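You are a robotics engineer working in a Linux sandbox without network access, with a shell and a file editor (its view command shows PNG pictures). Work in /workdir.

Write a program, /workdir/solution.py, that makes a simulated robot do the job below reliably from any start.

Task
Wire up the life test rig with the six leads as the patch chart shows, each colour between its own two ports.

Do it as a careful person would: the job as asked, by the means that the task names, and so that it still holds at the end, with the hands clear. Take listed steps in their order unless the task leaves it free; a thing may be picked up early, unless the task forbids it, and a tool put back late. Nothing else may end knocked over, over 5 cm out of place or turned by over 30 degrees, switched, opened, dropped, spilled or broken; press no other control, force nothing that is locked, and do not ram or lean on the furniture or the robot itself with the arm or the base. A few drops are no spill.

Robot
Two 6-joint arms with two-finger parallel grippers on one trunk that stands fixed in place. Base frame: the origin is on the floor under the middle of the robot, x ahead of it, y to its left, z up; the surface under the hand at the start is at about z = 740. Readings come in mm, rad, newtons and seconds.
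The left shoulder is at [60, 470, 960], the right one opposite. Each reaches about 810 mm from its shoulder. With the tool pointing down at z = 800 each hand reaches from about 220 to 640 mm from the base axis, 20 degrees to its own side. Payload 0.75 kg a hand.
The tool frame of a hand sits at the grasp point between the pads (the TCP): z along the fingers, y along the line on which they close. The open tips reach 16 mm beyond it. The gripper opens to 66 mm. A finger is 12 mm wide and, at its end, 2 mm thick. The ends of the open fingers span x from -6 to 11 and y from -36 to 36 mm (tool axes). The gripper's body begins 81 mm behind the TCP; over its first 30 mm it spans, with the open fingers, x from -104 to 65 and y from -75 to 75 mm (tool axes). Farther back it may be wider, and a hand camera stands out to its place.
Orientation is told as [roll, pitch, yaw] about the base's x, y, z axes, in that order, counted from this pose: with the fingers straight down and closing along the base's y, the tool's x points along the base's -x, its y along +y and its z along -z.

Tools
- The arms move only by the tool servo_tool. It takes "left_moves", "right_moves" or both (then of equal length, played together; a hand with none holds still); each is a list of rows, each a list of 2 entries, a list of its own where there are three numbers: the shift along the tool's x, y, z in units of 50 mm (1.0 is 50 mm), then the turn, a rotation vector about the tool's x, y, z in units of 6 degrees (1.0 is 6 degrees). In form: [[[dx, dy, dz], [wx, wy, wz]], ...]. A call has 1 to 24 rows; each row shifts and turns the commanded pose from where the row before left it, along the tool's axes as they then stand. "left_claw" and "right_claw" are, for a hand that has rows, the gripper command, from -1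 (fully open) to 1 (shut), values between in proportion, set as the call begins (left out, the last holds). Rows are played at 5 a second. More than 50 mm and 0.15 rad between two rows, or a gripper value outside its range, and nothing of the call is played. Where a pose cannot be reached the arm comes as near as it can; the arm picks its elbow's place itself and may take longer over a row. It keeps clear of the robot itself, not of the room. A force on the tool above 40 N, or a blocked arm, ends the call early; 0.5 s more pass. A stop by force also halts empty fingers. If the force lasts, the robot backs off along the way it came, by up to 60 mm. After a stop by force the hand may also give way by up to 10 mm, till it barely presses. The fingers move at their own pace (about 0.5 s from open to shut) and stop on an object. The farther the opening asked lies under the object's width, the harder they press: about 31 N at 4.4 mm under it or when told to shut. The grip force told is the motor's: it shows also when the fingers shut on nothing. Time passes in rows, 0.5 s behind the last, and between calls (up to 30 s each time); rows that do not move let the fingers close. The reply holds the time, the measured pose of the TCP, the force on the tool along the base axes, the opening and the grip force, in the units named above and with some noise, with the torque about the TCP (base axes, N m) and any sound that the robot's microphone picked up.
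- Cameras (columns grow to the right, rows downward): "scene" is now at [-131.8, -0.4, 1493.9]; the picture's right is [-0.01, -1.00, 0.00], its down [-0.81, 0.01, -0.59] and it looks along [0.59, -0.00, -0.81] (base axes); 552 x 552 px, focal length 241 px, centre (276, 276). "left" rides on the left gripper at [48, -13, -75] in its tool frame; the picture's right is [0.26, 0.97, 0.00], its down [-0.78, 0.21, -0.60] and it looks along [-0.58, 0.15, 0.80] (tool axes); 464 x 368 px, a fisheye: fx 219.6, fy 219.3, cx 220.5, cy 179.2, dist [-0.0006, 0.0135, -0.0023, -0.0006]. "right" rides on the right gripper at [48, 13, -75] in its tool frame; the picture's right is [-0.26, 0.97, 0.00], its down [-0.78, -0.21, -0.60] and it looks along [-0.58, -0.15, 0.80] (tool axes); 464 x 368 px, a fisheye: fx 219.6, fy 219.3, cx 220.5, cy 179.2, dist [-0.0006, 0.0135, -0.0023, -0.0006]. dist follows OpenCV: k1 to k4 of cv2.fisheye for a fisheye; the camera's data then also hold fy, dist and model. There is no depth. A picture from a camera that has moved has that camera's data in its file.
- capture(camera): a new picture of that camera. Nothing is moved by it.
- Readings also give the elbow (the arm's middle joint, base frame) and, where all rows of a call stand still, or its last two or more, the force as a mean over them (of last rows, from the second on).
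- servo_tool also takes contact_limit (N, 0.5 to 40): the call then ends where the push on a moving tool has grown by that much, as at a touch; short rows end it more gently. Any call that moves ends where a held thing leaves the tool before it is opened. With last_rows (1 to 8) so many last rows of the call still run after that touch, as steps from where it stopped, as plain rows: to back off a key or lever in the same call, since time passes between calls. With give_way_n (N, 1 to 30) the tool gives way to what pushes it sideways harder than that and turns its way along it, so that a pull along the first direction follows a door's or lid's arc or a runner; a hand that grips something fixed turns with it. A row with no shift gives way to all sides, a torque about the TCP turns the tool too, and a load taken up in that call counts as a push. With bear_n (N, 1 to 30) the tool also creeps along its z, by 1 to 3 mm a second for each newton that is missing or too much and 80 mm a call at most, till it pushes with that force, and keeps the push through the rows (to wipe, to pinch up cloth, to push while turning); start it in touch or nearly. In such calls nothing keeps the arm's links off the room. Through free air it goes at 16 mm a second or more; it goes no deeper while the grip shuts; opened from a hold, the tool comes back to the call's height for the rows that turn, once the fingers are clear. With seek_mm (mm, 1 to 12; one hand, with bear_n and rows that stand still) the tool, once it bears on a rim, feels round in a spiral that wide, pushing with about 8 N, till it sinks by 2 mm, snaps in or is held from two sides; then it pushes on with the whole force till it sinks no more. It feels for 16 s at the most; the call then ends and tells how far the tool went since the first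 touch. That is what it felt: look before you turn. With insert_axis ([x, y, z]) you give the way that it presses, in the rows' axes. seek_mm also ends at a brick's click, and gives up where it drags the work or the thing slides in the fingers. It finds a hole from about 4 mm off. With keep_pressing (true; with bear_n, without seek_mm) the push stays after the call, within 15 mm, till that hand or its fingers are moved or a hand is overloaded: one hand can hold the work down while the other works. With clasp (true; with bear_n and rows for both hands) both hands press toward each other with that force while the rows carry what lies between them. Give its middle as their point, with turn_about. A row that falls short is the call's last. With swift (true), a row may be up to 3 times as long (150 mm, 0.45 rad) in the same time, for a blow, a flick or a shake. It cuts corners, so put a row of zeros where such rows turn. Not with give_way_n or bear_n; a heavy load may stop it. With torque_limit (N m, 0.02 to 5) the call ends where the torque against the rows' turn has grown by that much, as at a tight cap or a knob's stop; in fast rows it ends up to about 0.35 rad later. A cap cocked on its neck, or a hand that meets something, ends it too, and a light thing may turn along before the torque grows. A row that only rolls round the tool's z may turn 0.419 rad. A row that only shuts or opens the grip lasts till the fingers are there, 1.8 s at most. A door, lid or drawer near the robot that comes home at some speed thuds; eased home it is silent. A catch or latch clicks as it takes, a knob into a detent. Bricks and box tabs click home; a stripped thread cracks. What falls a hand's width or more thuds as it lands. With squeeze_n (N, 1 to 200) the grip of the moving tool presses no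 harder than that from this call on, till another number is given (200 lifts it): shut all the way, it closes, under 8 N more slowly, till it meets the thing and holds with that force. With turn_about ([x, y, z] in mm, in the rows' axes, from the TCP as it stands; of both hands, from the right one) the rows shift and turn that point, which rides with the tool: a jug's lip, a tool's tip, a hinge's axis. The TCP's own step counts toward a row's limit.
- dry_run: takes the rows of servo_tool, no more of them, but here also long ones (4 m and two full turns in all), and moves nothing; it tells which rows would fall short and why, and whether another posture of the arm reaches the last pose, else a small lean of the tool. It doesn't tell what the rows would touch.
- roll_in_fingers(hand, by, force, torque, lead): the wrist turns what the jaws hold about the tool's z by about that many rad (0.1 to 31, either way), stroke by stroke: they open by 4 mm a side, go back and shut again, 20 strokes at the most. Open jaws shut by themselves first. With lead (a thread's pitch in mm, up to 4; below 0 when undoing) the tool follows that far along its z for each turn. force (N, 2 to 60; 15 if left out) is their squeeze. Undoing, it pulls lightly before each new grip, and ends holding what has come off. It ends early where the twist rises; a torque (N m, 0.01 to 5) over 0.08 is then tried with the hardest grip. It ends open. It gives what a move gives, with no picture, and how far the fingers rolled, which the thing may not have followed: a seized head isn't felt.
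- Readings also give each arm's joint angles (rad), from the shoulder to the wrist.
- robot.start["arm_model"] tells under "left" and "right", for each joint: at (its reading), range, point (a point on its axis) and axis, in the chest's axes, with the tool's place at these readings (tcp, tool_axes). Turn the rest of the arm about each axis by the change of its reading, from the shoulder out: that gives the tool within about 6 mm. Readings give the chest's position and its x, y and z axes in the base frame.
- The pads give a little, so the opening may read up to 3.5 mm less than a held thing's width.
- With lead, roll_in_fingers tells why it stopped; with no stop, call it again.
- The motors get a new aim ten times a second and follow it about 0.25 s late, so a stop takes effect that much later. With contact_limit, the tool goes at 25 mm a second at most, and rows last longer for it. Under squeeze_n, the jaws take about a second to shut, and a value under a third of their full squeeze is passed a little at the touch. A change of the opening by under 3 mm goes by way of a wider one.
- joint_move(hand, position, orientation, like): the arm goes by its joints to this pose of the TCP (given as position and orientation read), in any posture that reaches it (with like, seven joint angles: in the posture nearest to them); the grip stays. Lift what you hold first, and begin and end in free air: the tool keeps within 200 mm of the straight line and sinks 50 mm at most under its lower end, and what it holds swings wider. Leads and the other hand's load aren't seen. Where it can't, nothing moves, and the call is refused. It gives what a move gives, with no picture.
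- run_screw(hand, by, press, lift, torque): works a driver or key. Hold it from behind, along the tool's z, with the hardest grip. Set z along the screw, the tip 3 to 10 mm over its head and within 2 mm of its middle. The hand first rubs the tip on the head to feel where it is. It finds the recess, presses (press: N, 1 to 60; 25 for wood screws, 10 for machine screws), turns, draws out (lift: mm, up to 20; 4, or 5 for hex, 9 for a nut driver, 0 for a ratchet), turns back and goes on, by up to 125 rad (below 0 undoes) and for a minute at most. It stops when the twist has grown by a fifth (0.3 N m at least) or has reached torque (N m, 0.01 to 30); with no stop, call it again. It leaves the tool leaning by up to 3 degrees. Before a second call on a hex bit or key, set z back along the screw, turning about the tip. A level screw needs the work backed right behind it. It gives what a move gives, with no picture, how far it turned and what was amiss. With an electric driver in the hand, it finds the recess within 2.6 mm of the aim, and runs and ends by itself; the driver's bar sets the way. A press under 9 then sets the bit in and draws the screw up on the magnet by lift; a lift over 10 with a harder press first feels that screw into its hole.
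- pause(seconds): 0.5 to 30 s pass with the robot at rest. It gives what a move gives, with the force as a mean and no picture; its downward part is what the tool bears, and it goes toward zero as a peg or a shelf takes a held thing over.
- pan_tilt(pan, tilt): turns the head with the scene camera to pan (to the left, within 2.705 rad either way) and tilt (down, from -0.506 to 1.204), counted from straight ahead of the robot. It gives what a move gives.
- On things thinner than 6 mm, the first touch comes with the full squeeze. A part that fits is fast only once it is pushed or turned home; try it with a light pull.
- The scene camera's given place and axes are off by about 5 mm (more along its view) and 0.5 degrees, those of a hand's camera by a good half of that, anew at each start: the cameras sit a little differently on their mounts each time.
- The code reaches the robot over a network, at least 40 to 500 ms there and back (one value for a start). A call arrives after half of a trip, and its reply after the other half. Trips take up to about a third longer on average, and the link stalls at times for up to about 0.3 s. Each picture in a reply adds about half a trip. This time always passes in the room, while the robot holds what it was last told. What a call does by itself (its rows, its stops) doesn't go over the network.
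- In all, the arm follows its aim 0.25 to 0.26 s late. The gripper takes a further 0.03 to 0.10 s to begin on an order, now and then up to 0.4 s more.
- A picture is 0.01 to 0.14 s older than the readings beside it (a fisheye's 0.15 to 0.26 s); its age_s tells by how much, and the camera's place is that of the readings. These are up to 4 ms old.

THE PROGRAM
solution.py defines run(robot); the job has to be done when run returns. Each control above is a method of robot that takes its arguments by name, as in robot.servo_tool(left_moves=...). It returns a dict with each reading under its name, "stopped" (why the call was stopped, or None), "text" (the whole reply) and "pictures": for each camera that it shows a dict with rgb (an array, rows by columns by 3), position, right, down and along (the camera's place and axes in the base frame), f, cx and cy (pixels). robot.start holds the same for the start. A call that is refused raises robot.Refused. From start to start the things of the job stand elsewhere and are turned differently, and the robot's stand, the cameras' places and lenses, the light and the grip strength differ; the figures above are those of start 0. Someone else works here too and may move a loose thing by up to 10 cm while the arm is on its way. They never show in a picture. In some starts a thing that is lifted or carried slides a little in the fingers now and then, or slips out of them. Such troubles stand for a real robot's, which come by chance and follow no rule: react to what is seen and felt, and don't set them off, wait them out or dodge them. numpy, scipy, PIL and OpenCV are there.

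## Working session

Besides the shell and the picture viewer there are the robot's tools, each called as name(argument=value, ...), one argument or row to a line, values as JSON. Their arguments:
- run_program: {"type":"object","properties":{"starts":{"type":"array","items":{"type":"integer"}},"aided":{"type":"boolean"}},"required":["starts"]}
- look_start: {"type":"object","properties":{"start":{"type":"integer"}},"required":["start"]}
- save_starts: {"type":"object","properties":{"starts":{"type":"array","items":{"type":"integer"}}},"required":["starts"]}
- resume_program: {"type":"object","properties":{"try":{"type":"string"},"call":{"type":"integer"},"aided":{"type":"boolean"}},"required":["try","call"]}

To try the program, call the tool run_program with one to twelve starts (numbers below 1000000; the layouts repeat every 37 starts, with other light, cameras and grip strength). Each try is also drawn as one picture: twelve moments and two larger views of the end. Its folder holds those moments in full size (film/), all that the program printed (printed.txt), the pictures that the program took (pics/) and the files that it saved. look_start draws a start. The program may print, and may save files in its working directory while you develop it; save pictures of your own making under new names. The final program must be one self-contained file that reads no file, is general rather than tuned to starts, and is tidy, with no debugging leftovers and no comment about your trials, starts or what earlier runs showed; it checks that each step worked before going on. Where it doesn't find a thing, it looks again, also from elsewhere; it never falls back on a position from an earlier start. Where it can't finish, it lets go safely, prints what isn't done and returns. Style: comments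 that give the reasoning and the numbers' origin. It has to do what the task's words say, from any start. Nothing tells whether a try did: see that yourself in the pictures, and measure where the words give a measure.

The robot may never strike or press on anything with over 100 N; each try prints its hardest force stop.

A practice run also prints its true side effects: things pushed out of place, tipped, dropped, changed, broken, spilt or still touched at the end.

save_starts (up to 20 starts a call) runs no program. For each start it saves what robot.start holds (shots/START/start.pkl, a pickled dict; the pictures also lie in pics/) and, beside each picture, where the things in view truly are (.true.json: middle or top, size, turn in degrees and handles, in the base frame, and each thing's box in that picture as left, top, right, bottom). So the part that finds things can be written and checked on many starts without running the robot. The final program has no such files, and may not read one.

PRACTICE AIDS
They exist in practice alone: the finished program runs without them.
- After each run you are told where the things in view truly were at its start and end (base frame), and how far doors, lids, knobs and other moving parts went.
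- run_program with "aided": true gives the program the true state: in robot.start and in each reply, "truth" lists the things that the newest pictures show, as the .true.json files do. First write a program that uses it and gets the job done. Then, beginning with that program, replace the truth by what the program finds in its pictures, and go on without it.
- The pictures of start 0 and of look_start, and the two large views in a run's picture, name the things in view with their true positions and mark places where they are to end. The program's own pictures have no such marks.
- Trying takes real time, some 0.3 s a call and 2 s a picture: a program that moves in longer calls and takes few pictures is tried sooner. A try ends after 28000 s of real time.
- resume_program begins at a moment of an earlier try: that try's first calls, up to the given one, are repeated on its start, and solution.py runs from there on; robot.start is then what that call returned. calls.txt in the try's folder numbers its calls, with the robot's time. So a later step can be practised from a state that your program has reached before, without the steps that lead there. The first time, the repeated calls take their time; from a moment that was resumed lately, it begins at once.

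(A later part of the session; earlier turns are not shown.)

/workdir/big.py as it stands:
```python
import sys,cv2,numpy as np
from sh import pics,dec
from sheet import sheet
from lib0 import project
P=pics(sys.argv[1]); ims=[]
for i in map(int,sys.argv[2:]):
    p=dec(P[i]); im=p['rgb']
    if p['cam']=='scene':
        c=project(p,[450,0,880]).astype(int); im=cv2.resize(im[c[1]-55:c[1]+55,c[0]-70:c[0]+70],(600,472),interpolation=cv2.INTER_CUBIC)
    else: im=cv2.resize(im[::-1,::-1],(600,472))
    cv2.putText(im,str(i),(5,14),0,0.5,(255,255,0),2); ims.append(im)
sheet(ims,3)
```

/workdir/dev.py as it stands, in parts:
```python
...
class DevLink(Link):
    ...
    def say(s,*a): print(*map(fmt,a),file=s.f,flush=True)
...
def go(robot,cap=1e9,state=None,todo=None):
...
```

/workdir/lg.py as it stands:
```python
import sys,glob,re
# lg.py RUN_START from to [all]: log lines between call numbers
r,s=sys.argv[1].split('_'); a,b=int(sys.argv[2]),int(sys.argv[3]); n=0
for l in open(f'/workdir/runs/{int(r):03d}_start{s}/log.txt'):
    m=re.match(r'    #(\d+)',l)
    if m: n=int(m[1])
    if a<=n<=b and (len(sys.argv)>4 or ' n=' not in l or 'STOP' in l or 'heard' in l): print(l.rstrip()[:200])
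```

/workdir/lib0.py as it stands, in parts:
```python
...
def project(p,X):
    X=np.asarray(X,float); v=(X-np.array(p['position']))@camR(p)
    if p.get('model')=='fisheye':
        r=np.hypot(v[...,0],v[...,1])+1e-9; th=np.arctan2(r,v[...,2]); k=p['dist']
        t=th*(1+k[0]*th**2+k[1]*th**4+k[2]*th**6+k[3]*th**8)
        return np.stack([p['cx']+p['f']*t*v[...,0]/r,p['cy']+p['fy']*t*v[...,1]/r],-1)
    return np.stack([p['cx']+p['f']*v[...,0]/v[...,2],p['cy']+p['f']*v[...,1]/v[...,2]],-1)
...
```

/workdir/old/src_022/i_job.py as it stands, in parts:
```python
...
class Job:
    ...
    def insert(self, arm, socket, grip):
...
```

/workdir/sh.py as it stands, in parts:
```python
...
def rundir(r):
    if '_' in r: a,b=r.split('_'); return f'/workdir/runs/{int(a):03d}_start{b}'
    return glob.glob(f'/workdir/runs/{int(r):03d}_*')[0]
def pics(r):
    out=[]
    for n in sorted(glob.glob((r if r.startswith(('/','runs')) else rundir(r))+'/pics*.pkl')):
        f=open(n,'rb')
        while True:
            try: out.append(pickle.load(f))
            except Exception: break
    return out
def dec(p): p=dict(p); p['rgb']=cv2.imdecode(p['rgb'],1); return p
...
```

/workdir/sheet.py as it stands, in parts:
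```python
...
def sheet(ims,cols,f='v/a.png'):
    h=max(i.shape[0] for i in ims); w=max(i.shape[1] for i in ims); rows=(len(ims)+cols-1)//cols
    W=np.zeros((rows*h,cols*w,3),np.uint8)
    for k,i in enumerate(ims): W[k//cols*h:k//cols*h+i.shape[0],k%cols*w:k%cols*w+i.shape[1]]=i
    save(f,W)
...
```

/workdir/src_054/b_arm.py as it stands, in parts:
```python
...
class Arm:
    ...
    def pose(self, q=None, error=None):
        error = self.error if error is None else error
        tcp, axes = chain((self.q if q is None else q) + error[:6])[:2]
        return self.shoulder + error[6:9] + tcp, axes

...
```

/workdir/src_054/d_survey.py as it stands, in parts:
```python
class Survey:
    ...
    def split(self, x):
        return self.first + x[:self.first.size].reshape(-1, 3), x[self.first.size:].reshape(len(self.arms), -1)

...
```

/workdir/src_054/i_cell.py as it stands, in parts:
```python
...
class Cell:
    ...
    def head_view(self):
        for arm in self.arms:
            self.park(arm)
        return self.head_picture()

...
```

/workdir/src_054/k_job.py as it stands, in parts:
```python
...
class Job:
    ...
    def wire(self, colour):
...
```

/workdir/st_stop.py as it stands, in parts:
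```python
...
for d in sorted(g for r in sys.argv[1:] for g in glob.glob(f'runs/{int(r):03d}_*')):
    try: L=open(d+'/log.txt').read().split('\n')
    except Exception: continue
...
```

View /workdir/v/a.png

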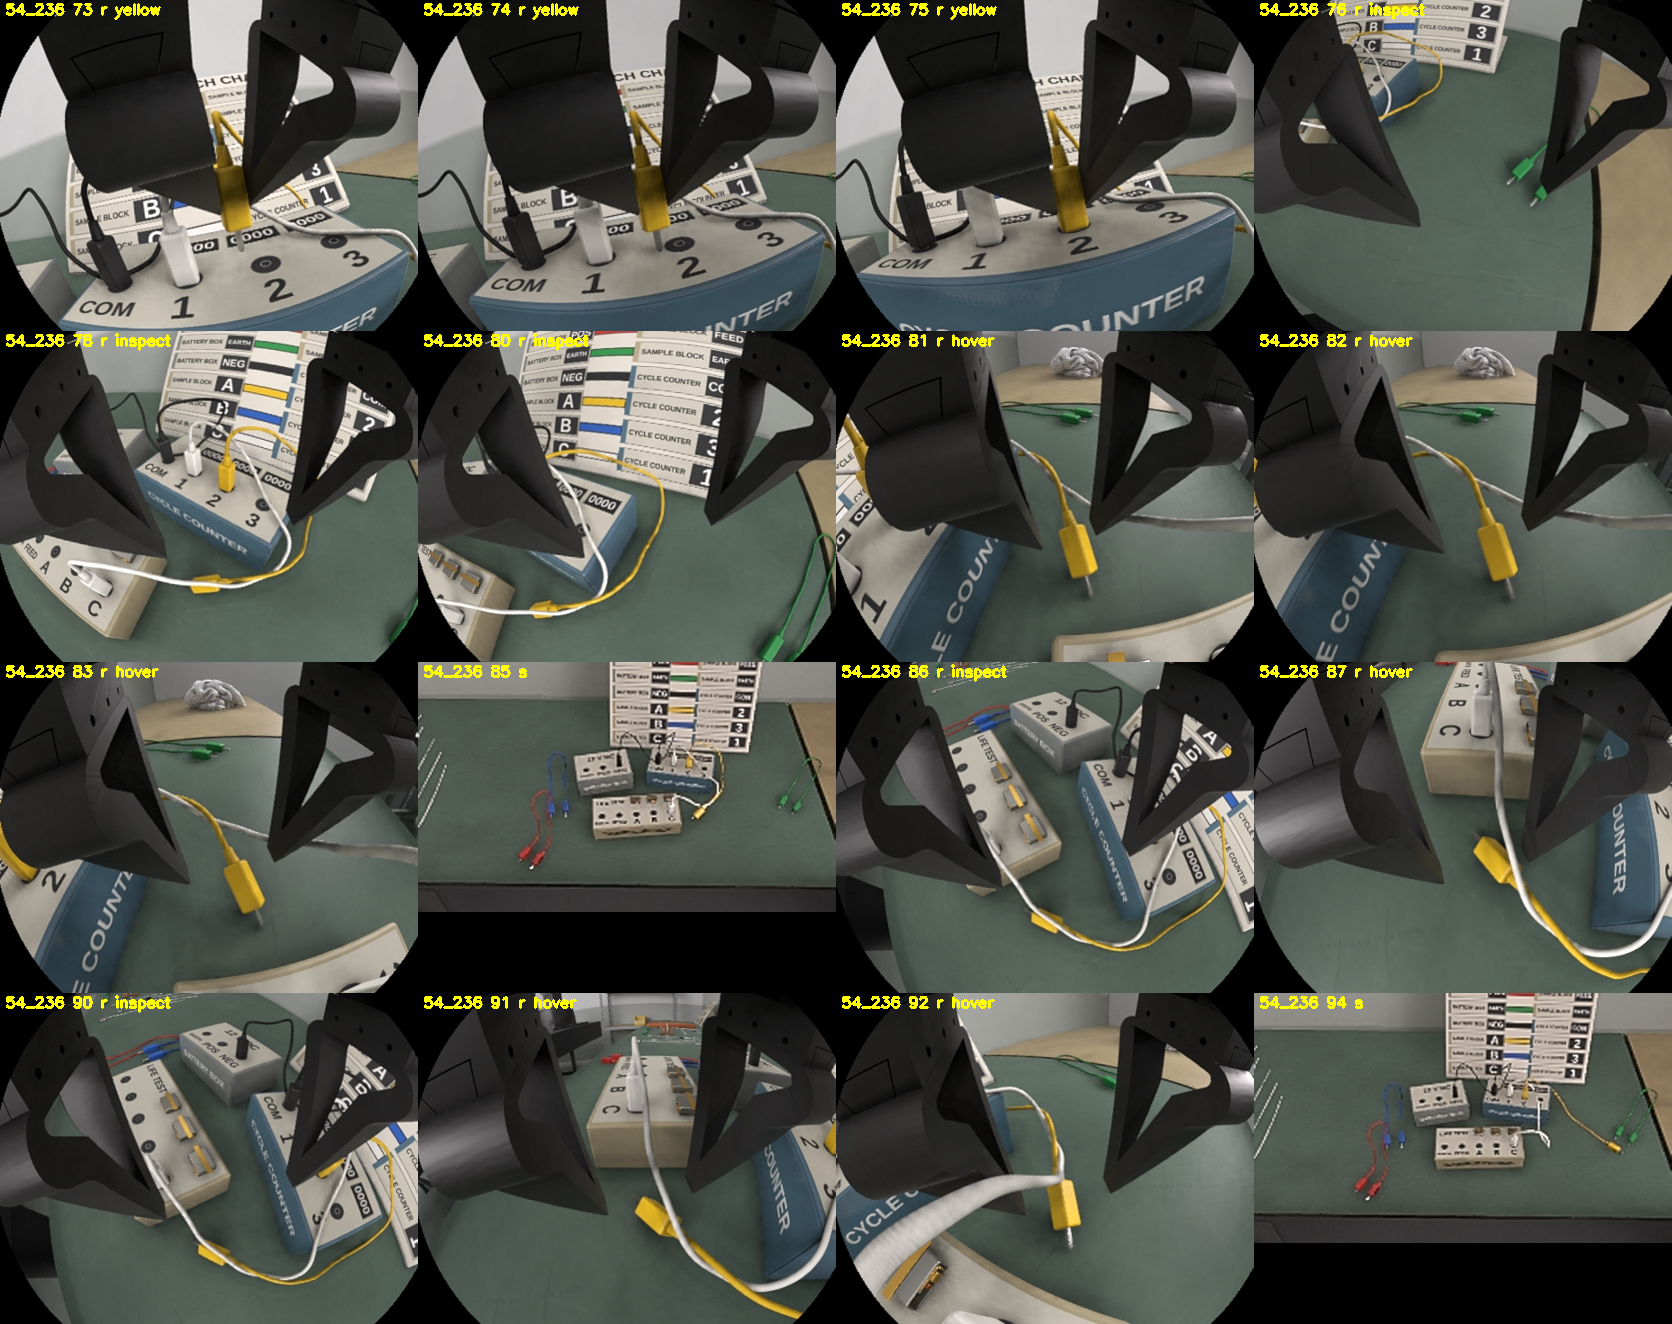

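```bash
cd /workdir && python lg.py 54_249 495 566 all | cut -c1-130 | grep -v "sight\|FEEL\|miss\|entry\|travel stopped"; python big.py 54_249 $(python lg.py 54_249 505 566 | grep " pic " | awk '{print $3}' | tr '\n' ' ')
```

```text
    #495 pic 93 right inspect
inspect right (276 -180 746) [[(275 -190) -1.56 0.96] [(269 -122) 1.75 0.37]]
plan blue lead in counter 3 right (275 -190) -1.56 0.65 0.00 None
    #496 [696.4] r n=7 (273 -183 797) F (-6.0 -11.0 3.0) op 42.90
    #497 [697.2] r n=1 (273 -183 797) F (-5.0 -12.0 2.00) op 42.90
    #498 pic 94 right hover
hover [[(0.60 1.93) 0.01 0.90]]
gaps (inf inf) (inf inf) False
    #499 [698.3] r n=2 (278 -182 776) F (-5.0 -8.0 5.0) op 27.00
    #500 [699.3] r n=2 (276 -182 763) F (-6.0 -9.0 5.0) op 27.00
    #501 [700.5] r n=3 (276 -182 756) F (-8.0 -8.0 16.0) op 26.00
    #502 [701.2] r n=1 (276 -182 756) F (-2.00 -5.0 6.0) op 26.40
touch (-0.80 0.25 -1.01)
    #503 [702.2] r n=1 (276 -182 756) F (1.00 -1.00 4.0) op 11.90
    #504 [703.2] r n=2 (274 -179 796) F (5.0 11.0 -6.0) op 11.90
    #505 [703.9] r n=1 (274 -180 797) F (4.0 10.0 -7.0) op 11.90
    #506 pic 95 right grip
grip (27.5 0.00 29.4) (27.5 0.04 29.4) 0.00 11.90
insert (0.90 0.87 1.23 -1.15 0.65 1.59)
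land at (394 -300 746) (416 -260 746)
hang (0.42 0.09 1.40 1.55 2.01 1.48) tail (0.57 -0.35 -0.75) twist 0.88 0.00
    #507 [709.9] r n=24 (262 -182 1180) F (10.0 8.0 3.0) op 11.90
    #508 [711.8] r n=7 (254 -187 1271) F (-4.0 -1.00 -6.0) op 11.90
    #509 pic 96 scene hang
hang (0.25 -0.07 1.21 0.57 2.01 0.55) tail (0.88 -0.29 0.37) twist 0.53 0.00
    #510 [715.2] r n=13 (324 -304 1217) F (0.00 -1.00 -8.0) op 11.90
    #511 pic 97 scene hang
rider 0.00
    #512 [720.8] r n=24 (540 -23.0 844) F (1.00 3.0 3.0) op 11.90
    #513 [721.6] r n=1 (540 -22.9 844) F (1.00 3.0 4.0) op 11.90
    #514 pic 98 right blue
    #515 [723.7] r n=6 (543 -19.3 847) F (4.0 6.0 0.00) op 11.90
    #516 [725.3] r n=5 (541 -20.7 835) F (-11.0 -14.0 12.0) op 11.90
    #517 [726.1] r n=1 (541 -20.6 835) F (-10.0 -13.0 12.0) op 11.90
    #518 pic 99 right blue
    #519 [728.6] r n=8 (547 -28.5 848) F (5.0 5.0 0.00) op 11.90
    #520 [730.3] r n=6 (547 -32.6 844) F (3.0 4.0 -1.00) op 11.90
    #521 [732.1] r n=6 (548 -31.1 847) F (5.0 6.0 -1.00) op 11.90
    #522 [733.7] r n=5 (547 -33.0 835) F (-6.0 -8.0 8.0) op 11.90
    #523 [734.6] r n=2 (546 -32.3 834) F (1.00 3.0 12.0) op 11.90
  push 6.00 (0.63 0.32 -1.16)
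    #524 [735.6] r n=2 (546 -31.6 834) F (-3.0 -4.0 16.0) op 11.90
  push 9.00 (0.93 0.76 -1.48)
    #525 [736.6] r n=2 (544 -32.2 826) F (1.00 1.00 13.0) op 11.90
  push 12.00 (-0.86 0.06 -9.8)
    #526 [737.5] r n=2 (544 -32.2 821) F (-6.0 -4.0 23.0) op 11.90  [heard: snap]
  push 15.00 (0.10 0.41 -14.2)
    #527 [738.5] r n=2 (545 -32.3 820) F (-14.0 -15.0 29.0) op 11.90
  push 17.00 (0.99 0.28 -15.0)
PECK 14.96 True 14.96 seen (1.14 -0.16 -0.28) (0.00 0.00 0.00) 0
    #528 [739.7] r n=3 (545 -32.2 821) F (-4.0 -7.0 3.0) op 11.90
    #529 [740.4] r n=1 (545 -32.3 821) F (-4.0 -7.0 3.0) op 11.90
    #530 pic 100 right blue
standing -0.98
    #531 [741.6] r n=2 (545 -32.3 821) F (1.00 0.00 2.00) op 11.90
    #532 [742.6] r n=1 (544 -32.0 820) F (2.00 1.00 -0.00) op 21.90
    #533 [744.2] r n=5 (511 -35.6 854) F (10.0 13.0 -7.0) op 21.90
    #534 [745.8] r n=6 (507 -33.8 914) F (-2.00 -2.00 -4.0) op 21.90 STOP stopped in row 6 (right hand): the force on the tool pas
HOOKED
== blue
adrift
    #535 [746.8] r n=2 (504 -35.0 913) F (6.0 8.0 -24.0) op 21.90
    #536 [747.7] r n=0 (503 -35.1 908) F (1.00 2.00 3.0) op 21.90
    #537 [749.2] r n=22 (490 -64 880) F (-5.0 -6.0 -0.00) op 21.90 STOP stopped in row 5 (right hand): the force on the tool passe
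    #538 [750.1] r n=2 (506 -30.9 920) F (-8.0 -10.0 0.00) op 21.90
    #539 [752.4] r n=6 (457 -77 916) F (2.00 2.00 -4.0) op 21.80 STOP stopped in row 6 (right hand): the force on the tool passed 
adrift
    #540 [753.4] r n=2 (454 -79 916) F (12.0 16.0 -26.0) op 21.80
    #541 [754.3] r n=0 (453 -80 909) F (4.0 6.0 -0.00) op 21.60
    #542 [755.5] r n=20 (443 -94 897) F (0.00 1.00 -7.0) op 22.20 STOP stopped in row 4 (right hand): the force on the tool passed
    #543 [756.5] r n=2 (455 -78 913) F (-6.0 -7.0 -1.00) op 21.90
    #544 [758.1] r n=6 (463 -110 899) F (-3.0 -2.00 -5.0) op 21.90 STOP stopped in row 6 (right hand): the force on the tool passe
adrift
    #545 [759.9] r n=3 (457 -105 901) F (2.00 6.0 -4.0) op 22.10 STOP stopped in row 3 (right hand): the force on the tool passed 
    #546 [760.6] r n=0 (456 -104 896) F (3.0 6.0 -0.00) op 21.60
    #547 [762.0] r n=20 (444 -113 891) F (-1.00 1.00 -7.0) op 21.60 STOP stopped in row 5 (right hand): the force on the tool pass
    #548 [763.0] r n=2 (458 -103 900) F (1.00 5.0 2.00) op 21.60
    #549 [765.0] r n=6 (423 -90 896) F (6.0 1.00 -5.0) op 21.60 STOP stopped in row 6 (right hand): the force on the tool passed i
adrift
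    #550 [766.7] r n=3 (425 -90 899) F (6.0 5.0 -7.0) op 21.50 STOP stopped in row 3 (right hand): the force on the tool passed it
    #551 [767.5] r n=0 (426 -90 895) F (7.0 8.0 -0.00) op 21.50
    #552 [768.8] r n=20 (424 -104 891) F (4.0 1.00 -7.0) op 22.20 STOP stopped in row 4 (right hand): the force on the tool passed
    #553 [769.8] r n=2 (426 -90 895) F (4.0 5.0 2.00) op 21.70
TROUBLE stopped in row 4 (right hand): the force on the tool passed its limit at 40 N (the readings are from after the stop); the 
== blue
adrift
    #554 [771.6] r n=3 (425 -90 904) F (5.0 6.0 -5.0) op 21.90 STOP stopped in row 3 (right hand): the force on the tool passed it
    #555 [772.4] r n=0 (425 -91 898) F (2.00 0.00 -1.00) op 21.50
    #556 [774.2] r n=19 (422 -106 892) F (3.0 -1.00 -5.0) op 21.90 STOP stopped in row 5 (right hand): the force on the tool passe
    #557 [775.2] r n=2 (425 -92 894) F (2.00 4.0 2.00) op 21.80
    #558 [776.5] r n=6 (415 -111 886) F (4.0 2.00 -5.0) op 22.20 STOP stopped in row 4 (right hand): the force on the tool passed 
adrift
    #559 [777.8] r n=3 (415 -109 906) F (1.00 2.00 3.0) op 21.70 STOP stopped in row 3 (right hand): the force on the tool passed 
    #560 [778.6] r n=0 (415 -109 903) F (-1.00 -3.0 3.0) op 21.70
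    #561 [783.0] r n=19 (282 -495 1022) F (2.00 1.00 -6.0) op 21.70
    #562 pic 101 scene
MOVED sample 0.67 (-7.5 -12.5 -0.06)
wide counter 0.28 0.57 (-150 65 -0.21)
    #563 [787.7] l n=15 (415 100 943) F (-9.0 12.0 -2.00) op 65.90
    #564 [788.5] l n=1 (415 99 943) F (-8.0 9.0 -2.00) op 65.90
    #565 pic 102 left survey
survey 11
AUDIT white lead in sample C 0.98
    #566 [791.3] l n=9 (550 273 950) F (2.00 -2.00 -4.0) op 65.90
```

View /workdir/v/a.png

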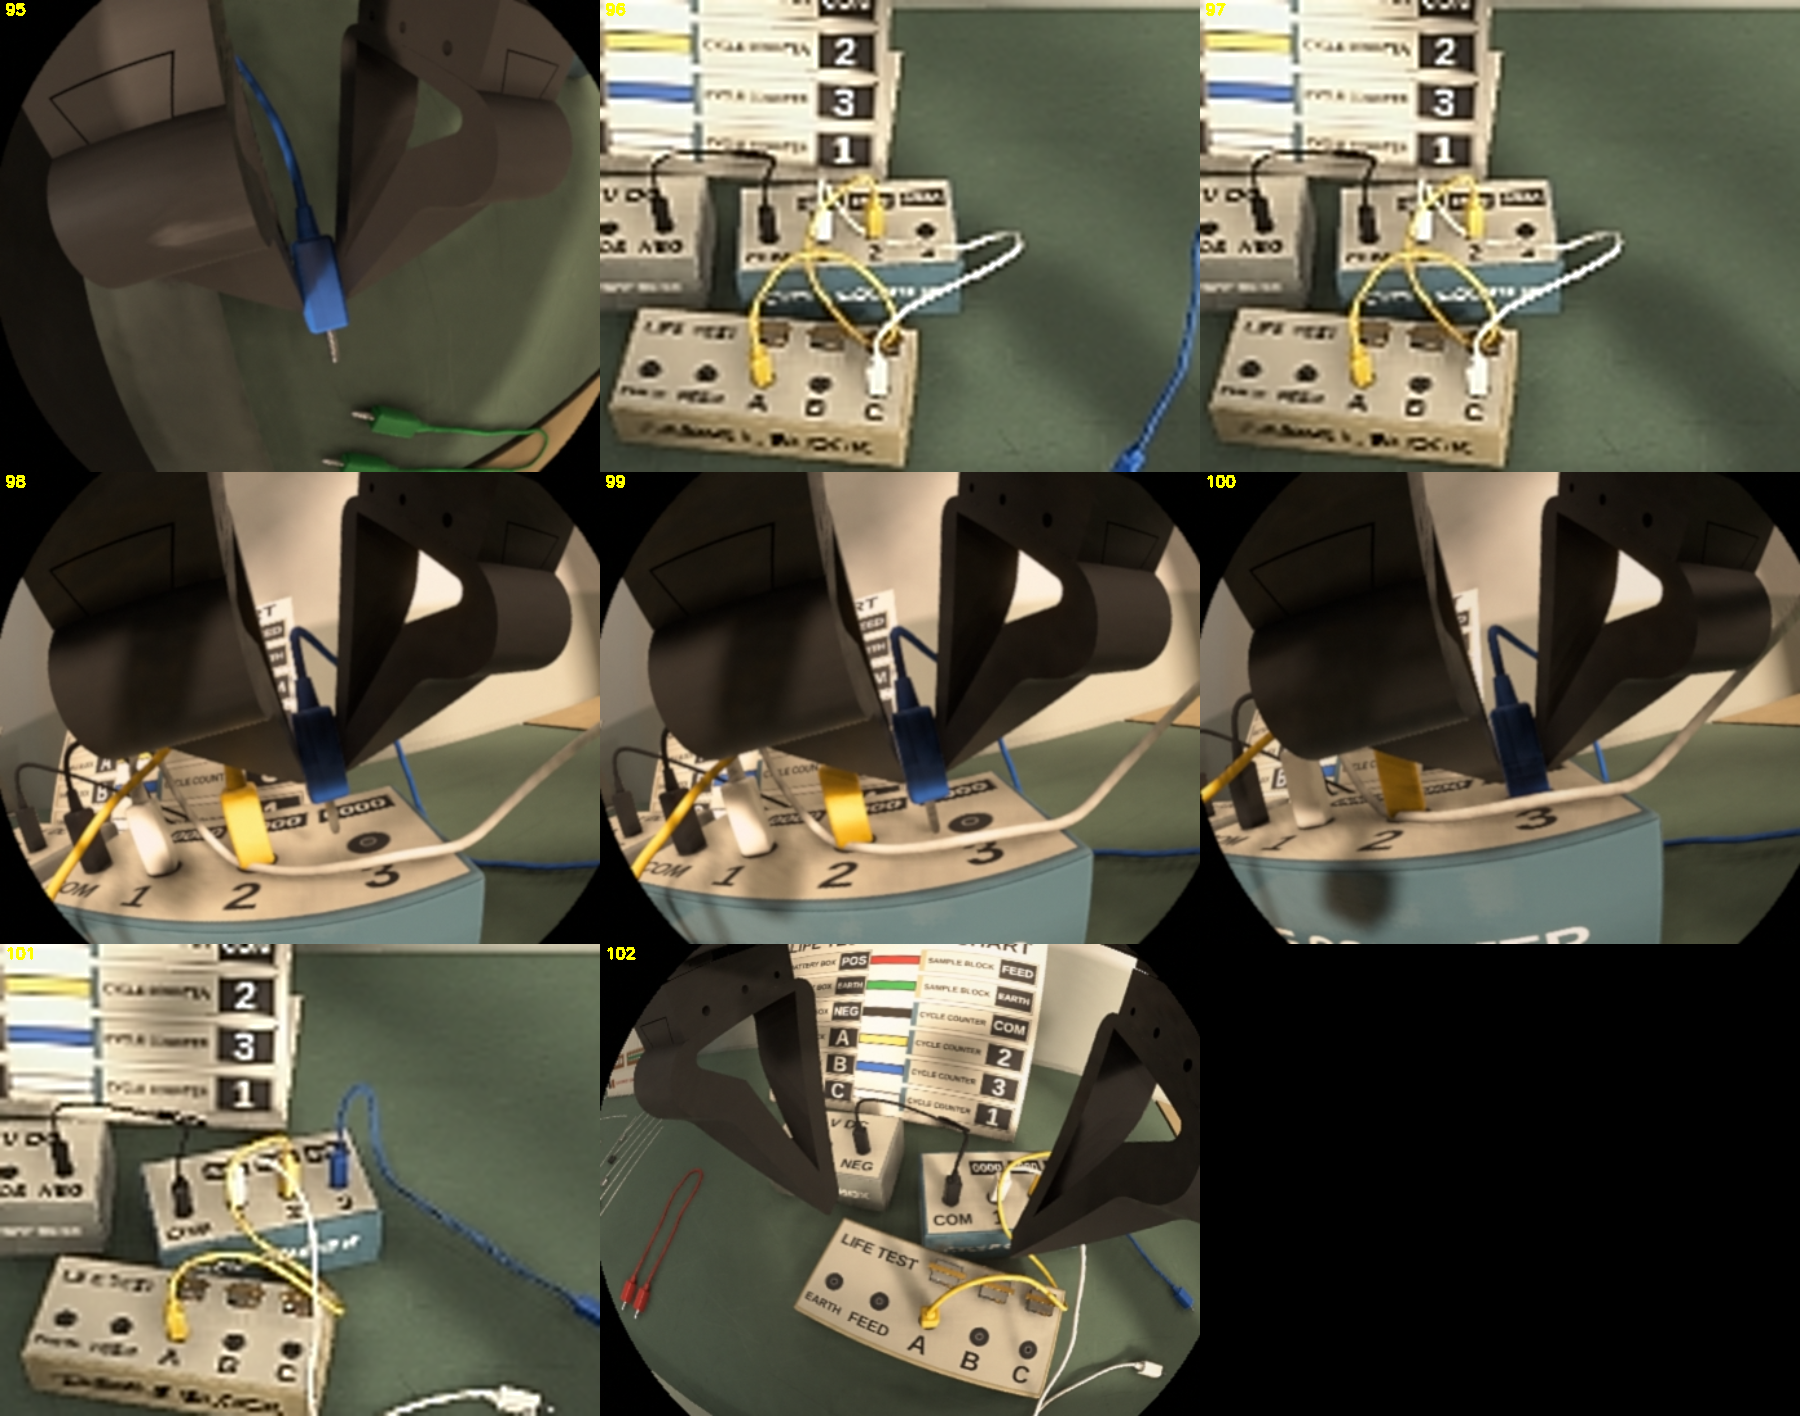

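```bash
cd /workdir && cat > st_slack.py <<'E'
# first scene picture after a lead is done: st_slack.py "white lead in sample" runs...
import sys,glob,re,cv2,numpy as np
from sh import pics,dec
from sheet import sheet
from lib0 import project
ims=[]
for d in sorted(g for r in sys.argv[2:] for g in glob.glob(f'runs/{int(r):03d}_*')):
    L=open(d+'/log.txt').read().split('\n'); st=0; k=None; pl=''
    for l in L:
        if l.startswith('plan'):
            if st<2: st=int(sys.argv[1] in l); pl=l
        if st==1 and l.startswith('standing'): st=2
        m=re.match(r'    #(\d+) pic (\d+) scene',l)
        if st==2 and m: k=int(m[2]); break
    if k is None: continue
    p=dec(pics(d)[k]); b=np.mean(p['boxes'],0); c=project(p,[b[0]-10,b[1],800]).astype(int)
    im=cv2.resize(p['rgb'][c[1]-52:c[1]+52,c[0]-85:c[0]+85],(408,250),interpolation=cv2.INTER_CUBIC)
    cv2.putText(im,d[6:8]+'_'+d[14:]+' '+' '.join(pl.split()[7:10]),(5,244),0,0.5,(255,255,0),1); ims.append(im)
sheet(ims,4)
E
python st_slack.py "white lead in sample" 44 54
```

```text
(no output)
```

View /workdir/v/a.png

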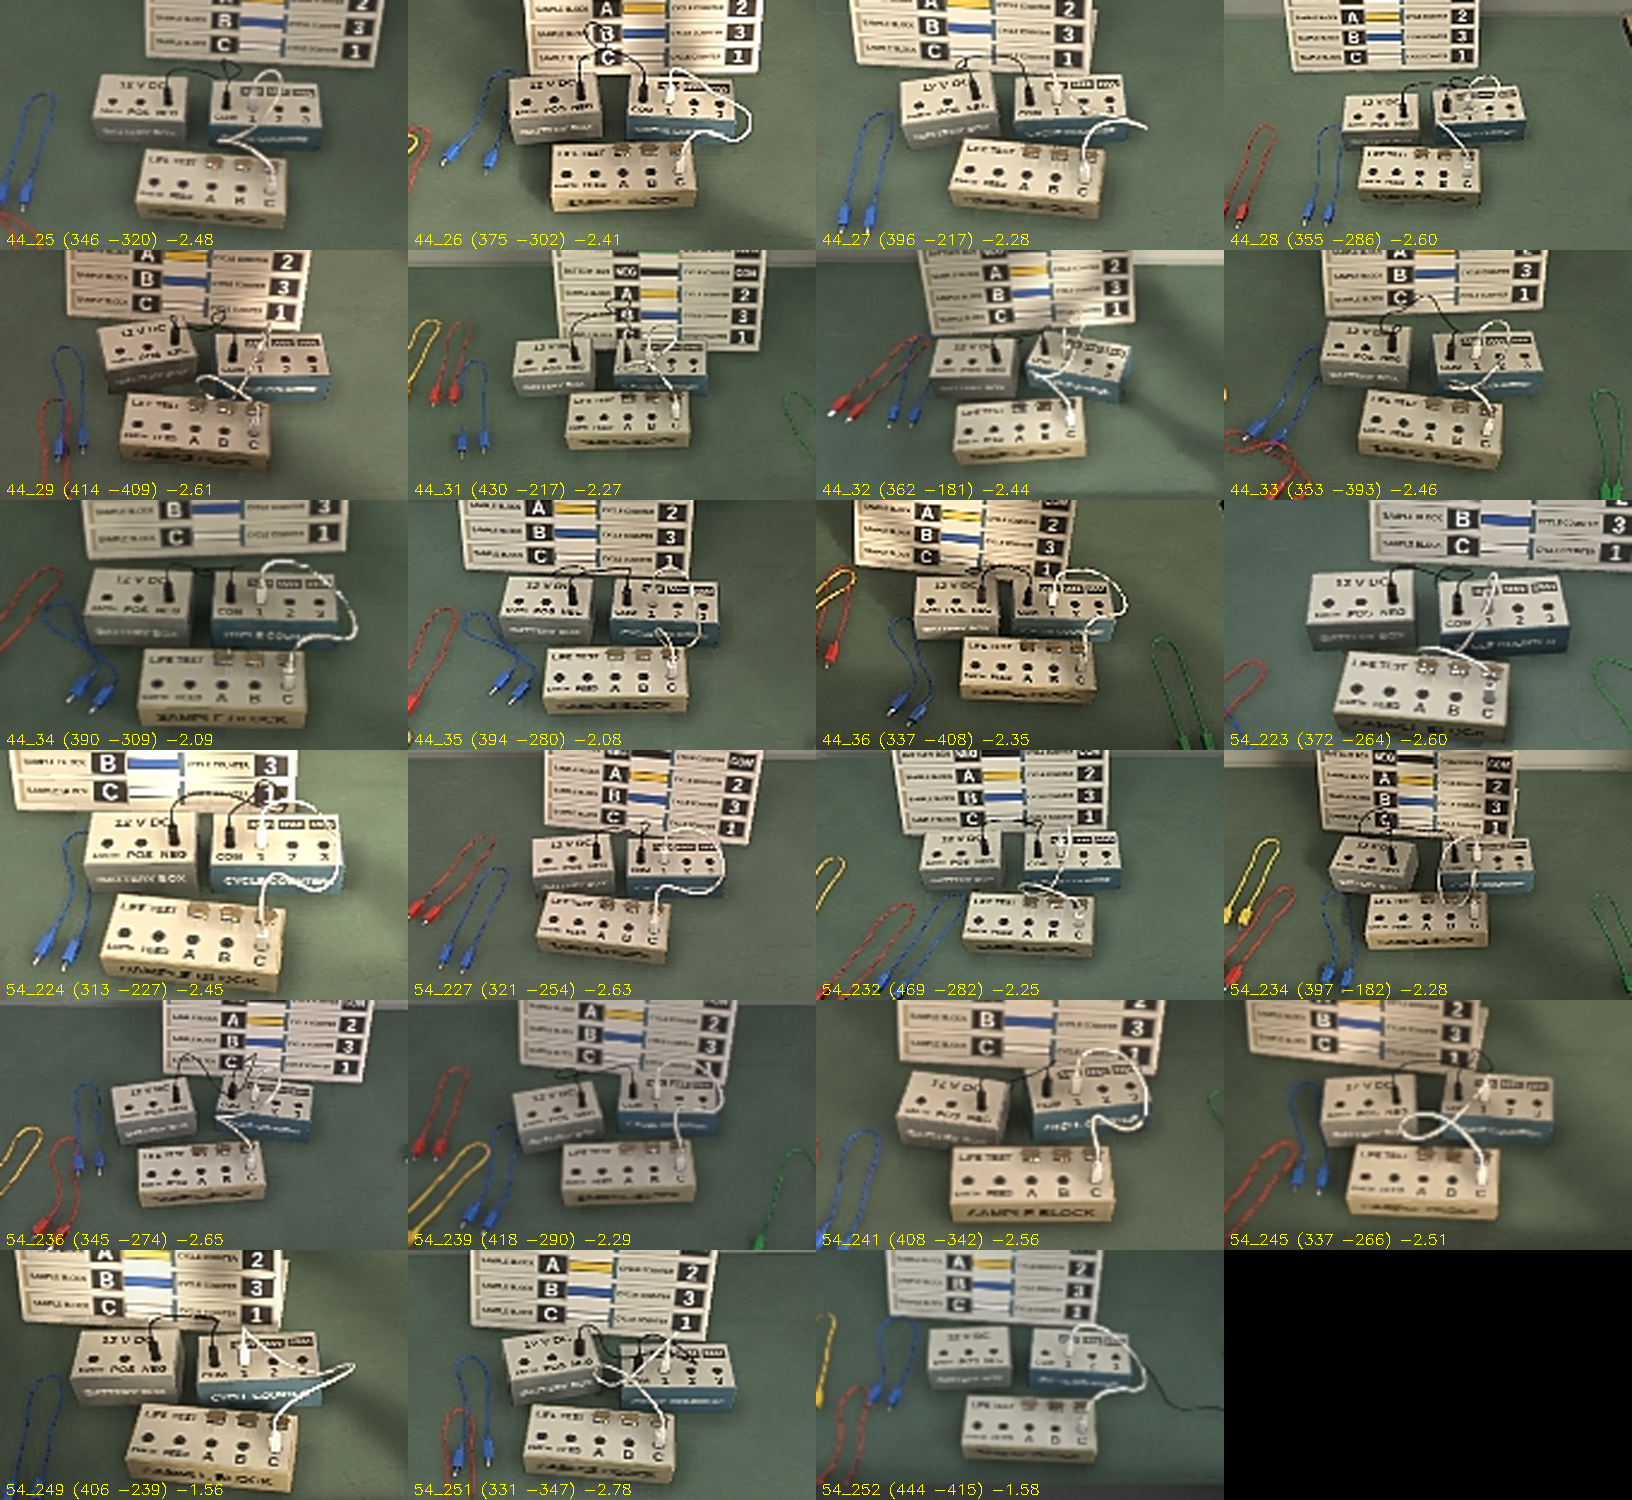

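```bash
cd /workdir && cat > solution.py <<'E'
import sys; sys.path.insert(0,'/workdir')
from dev import *
def todo(job):
    cell=job.cell; link=cell.link
    B=(120,180)[int(abs(cell.bench.boxes[0].pose[1])*100)%2]; link.say('BEYOND',B); print('beyond',B)
    old=job.overhead
    job.overhead=lambda a,e,b=0.0: old(a,e,B if b else 0.0)
    job.wire('white'); cell.head_view()
def run(robot): go(robot,cap=330,todo=todo)
E
```

```text
(no output)
```

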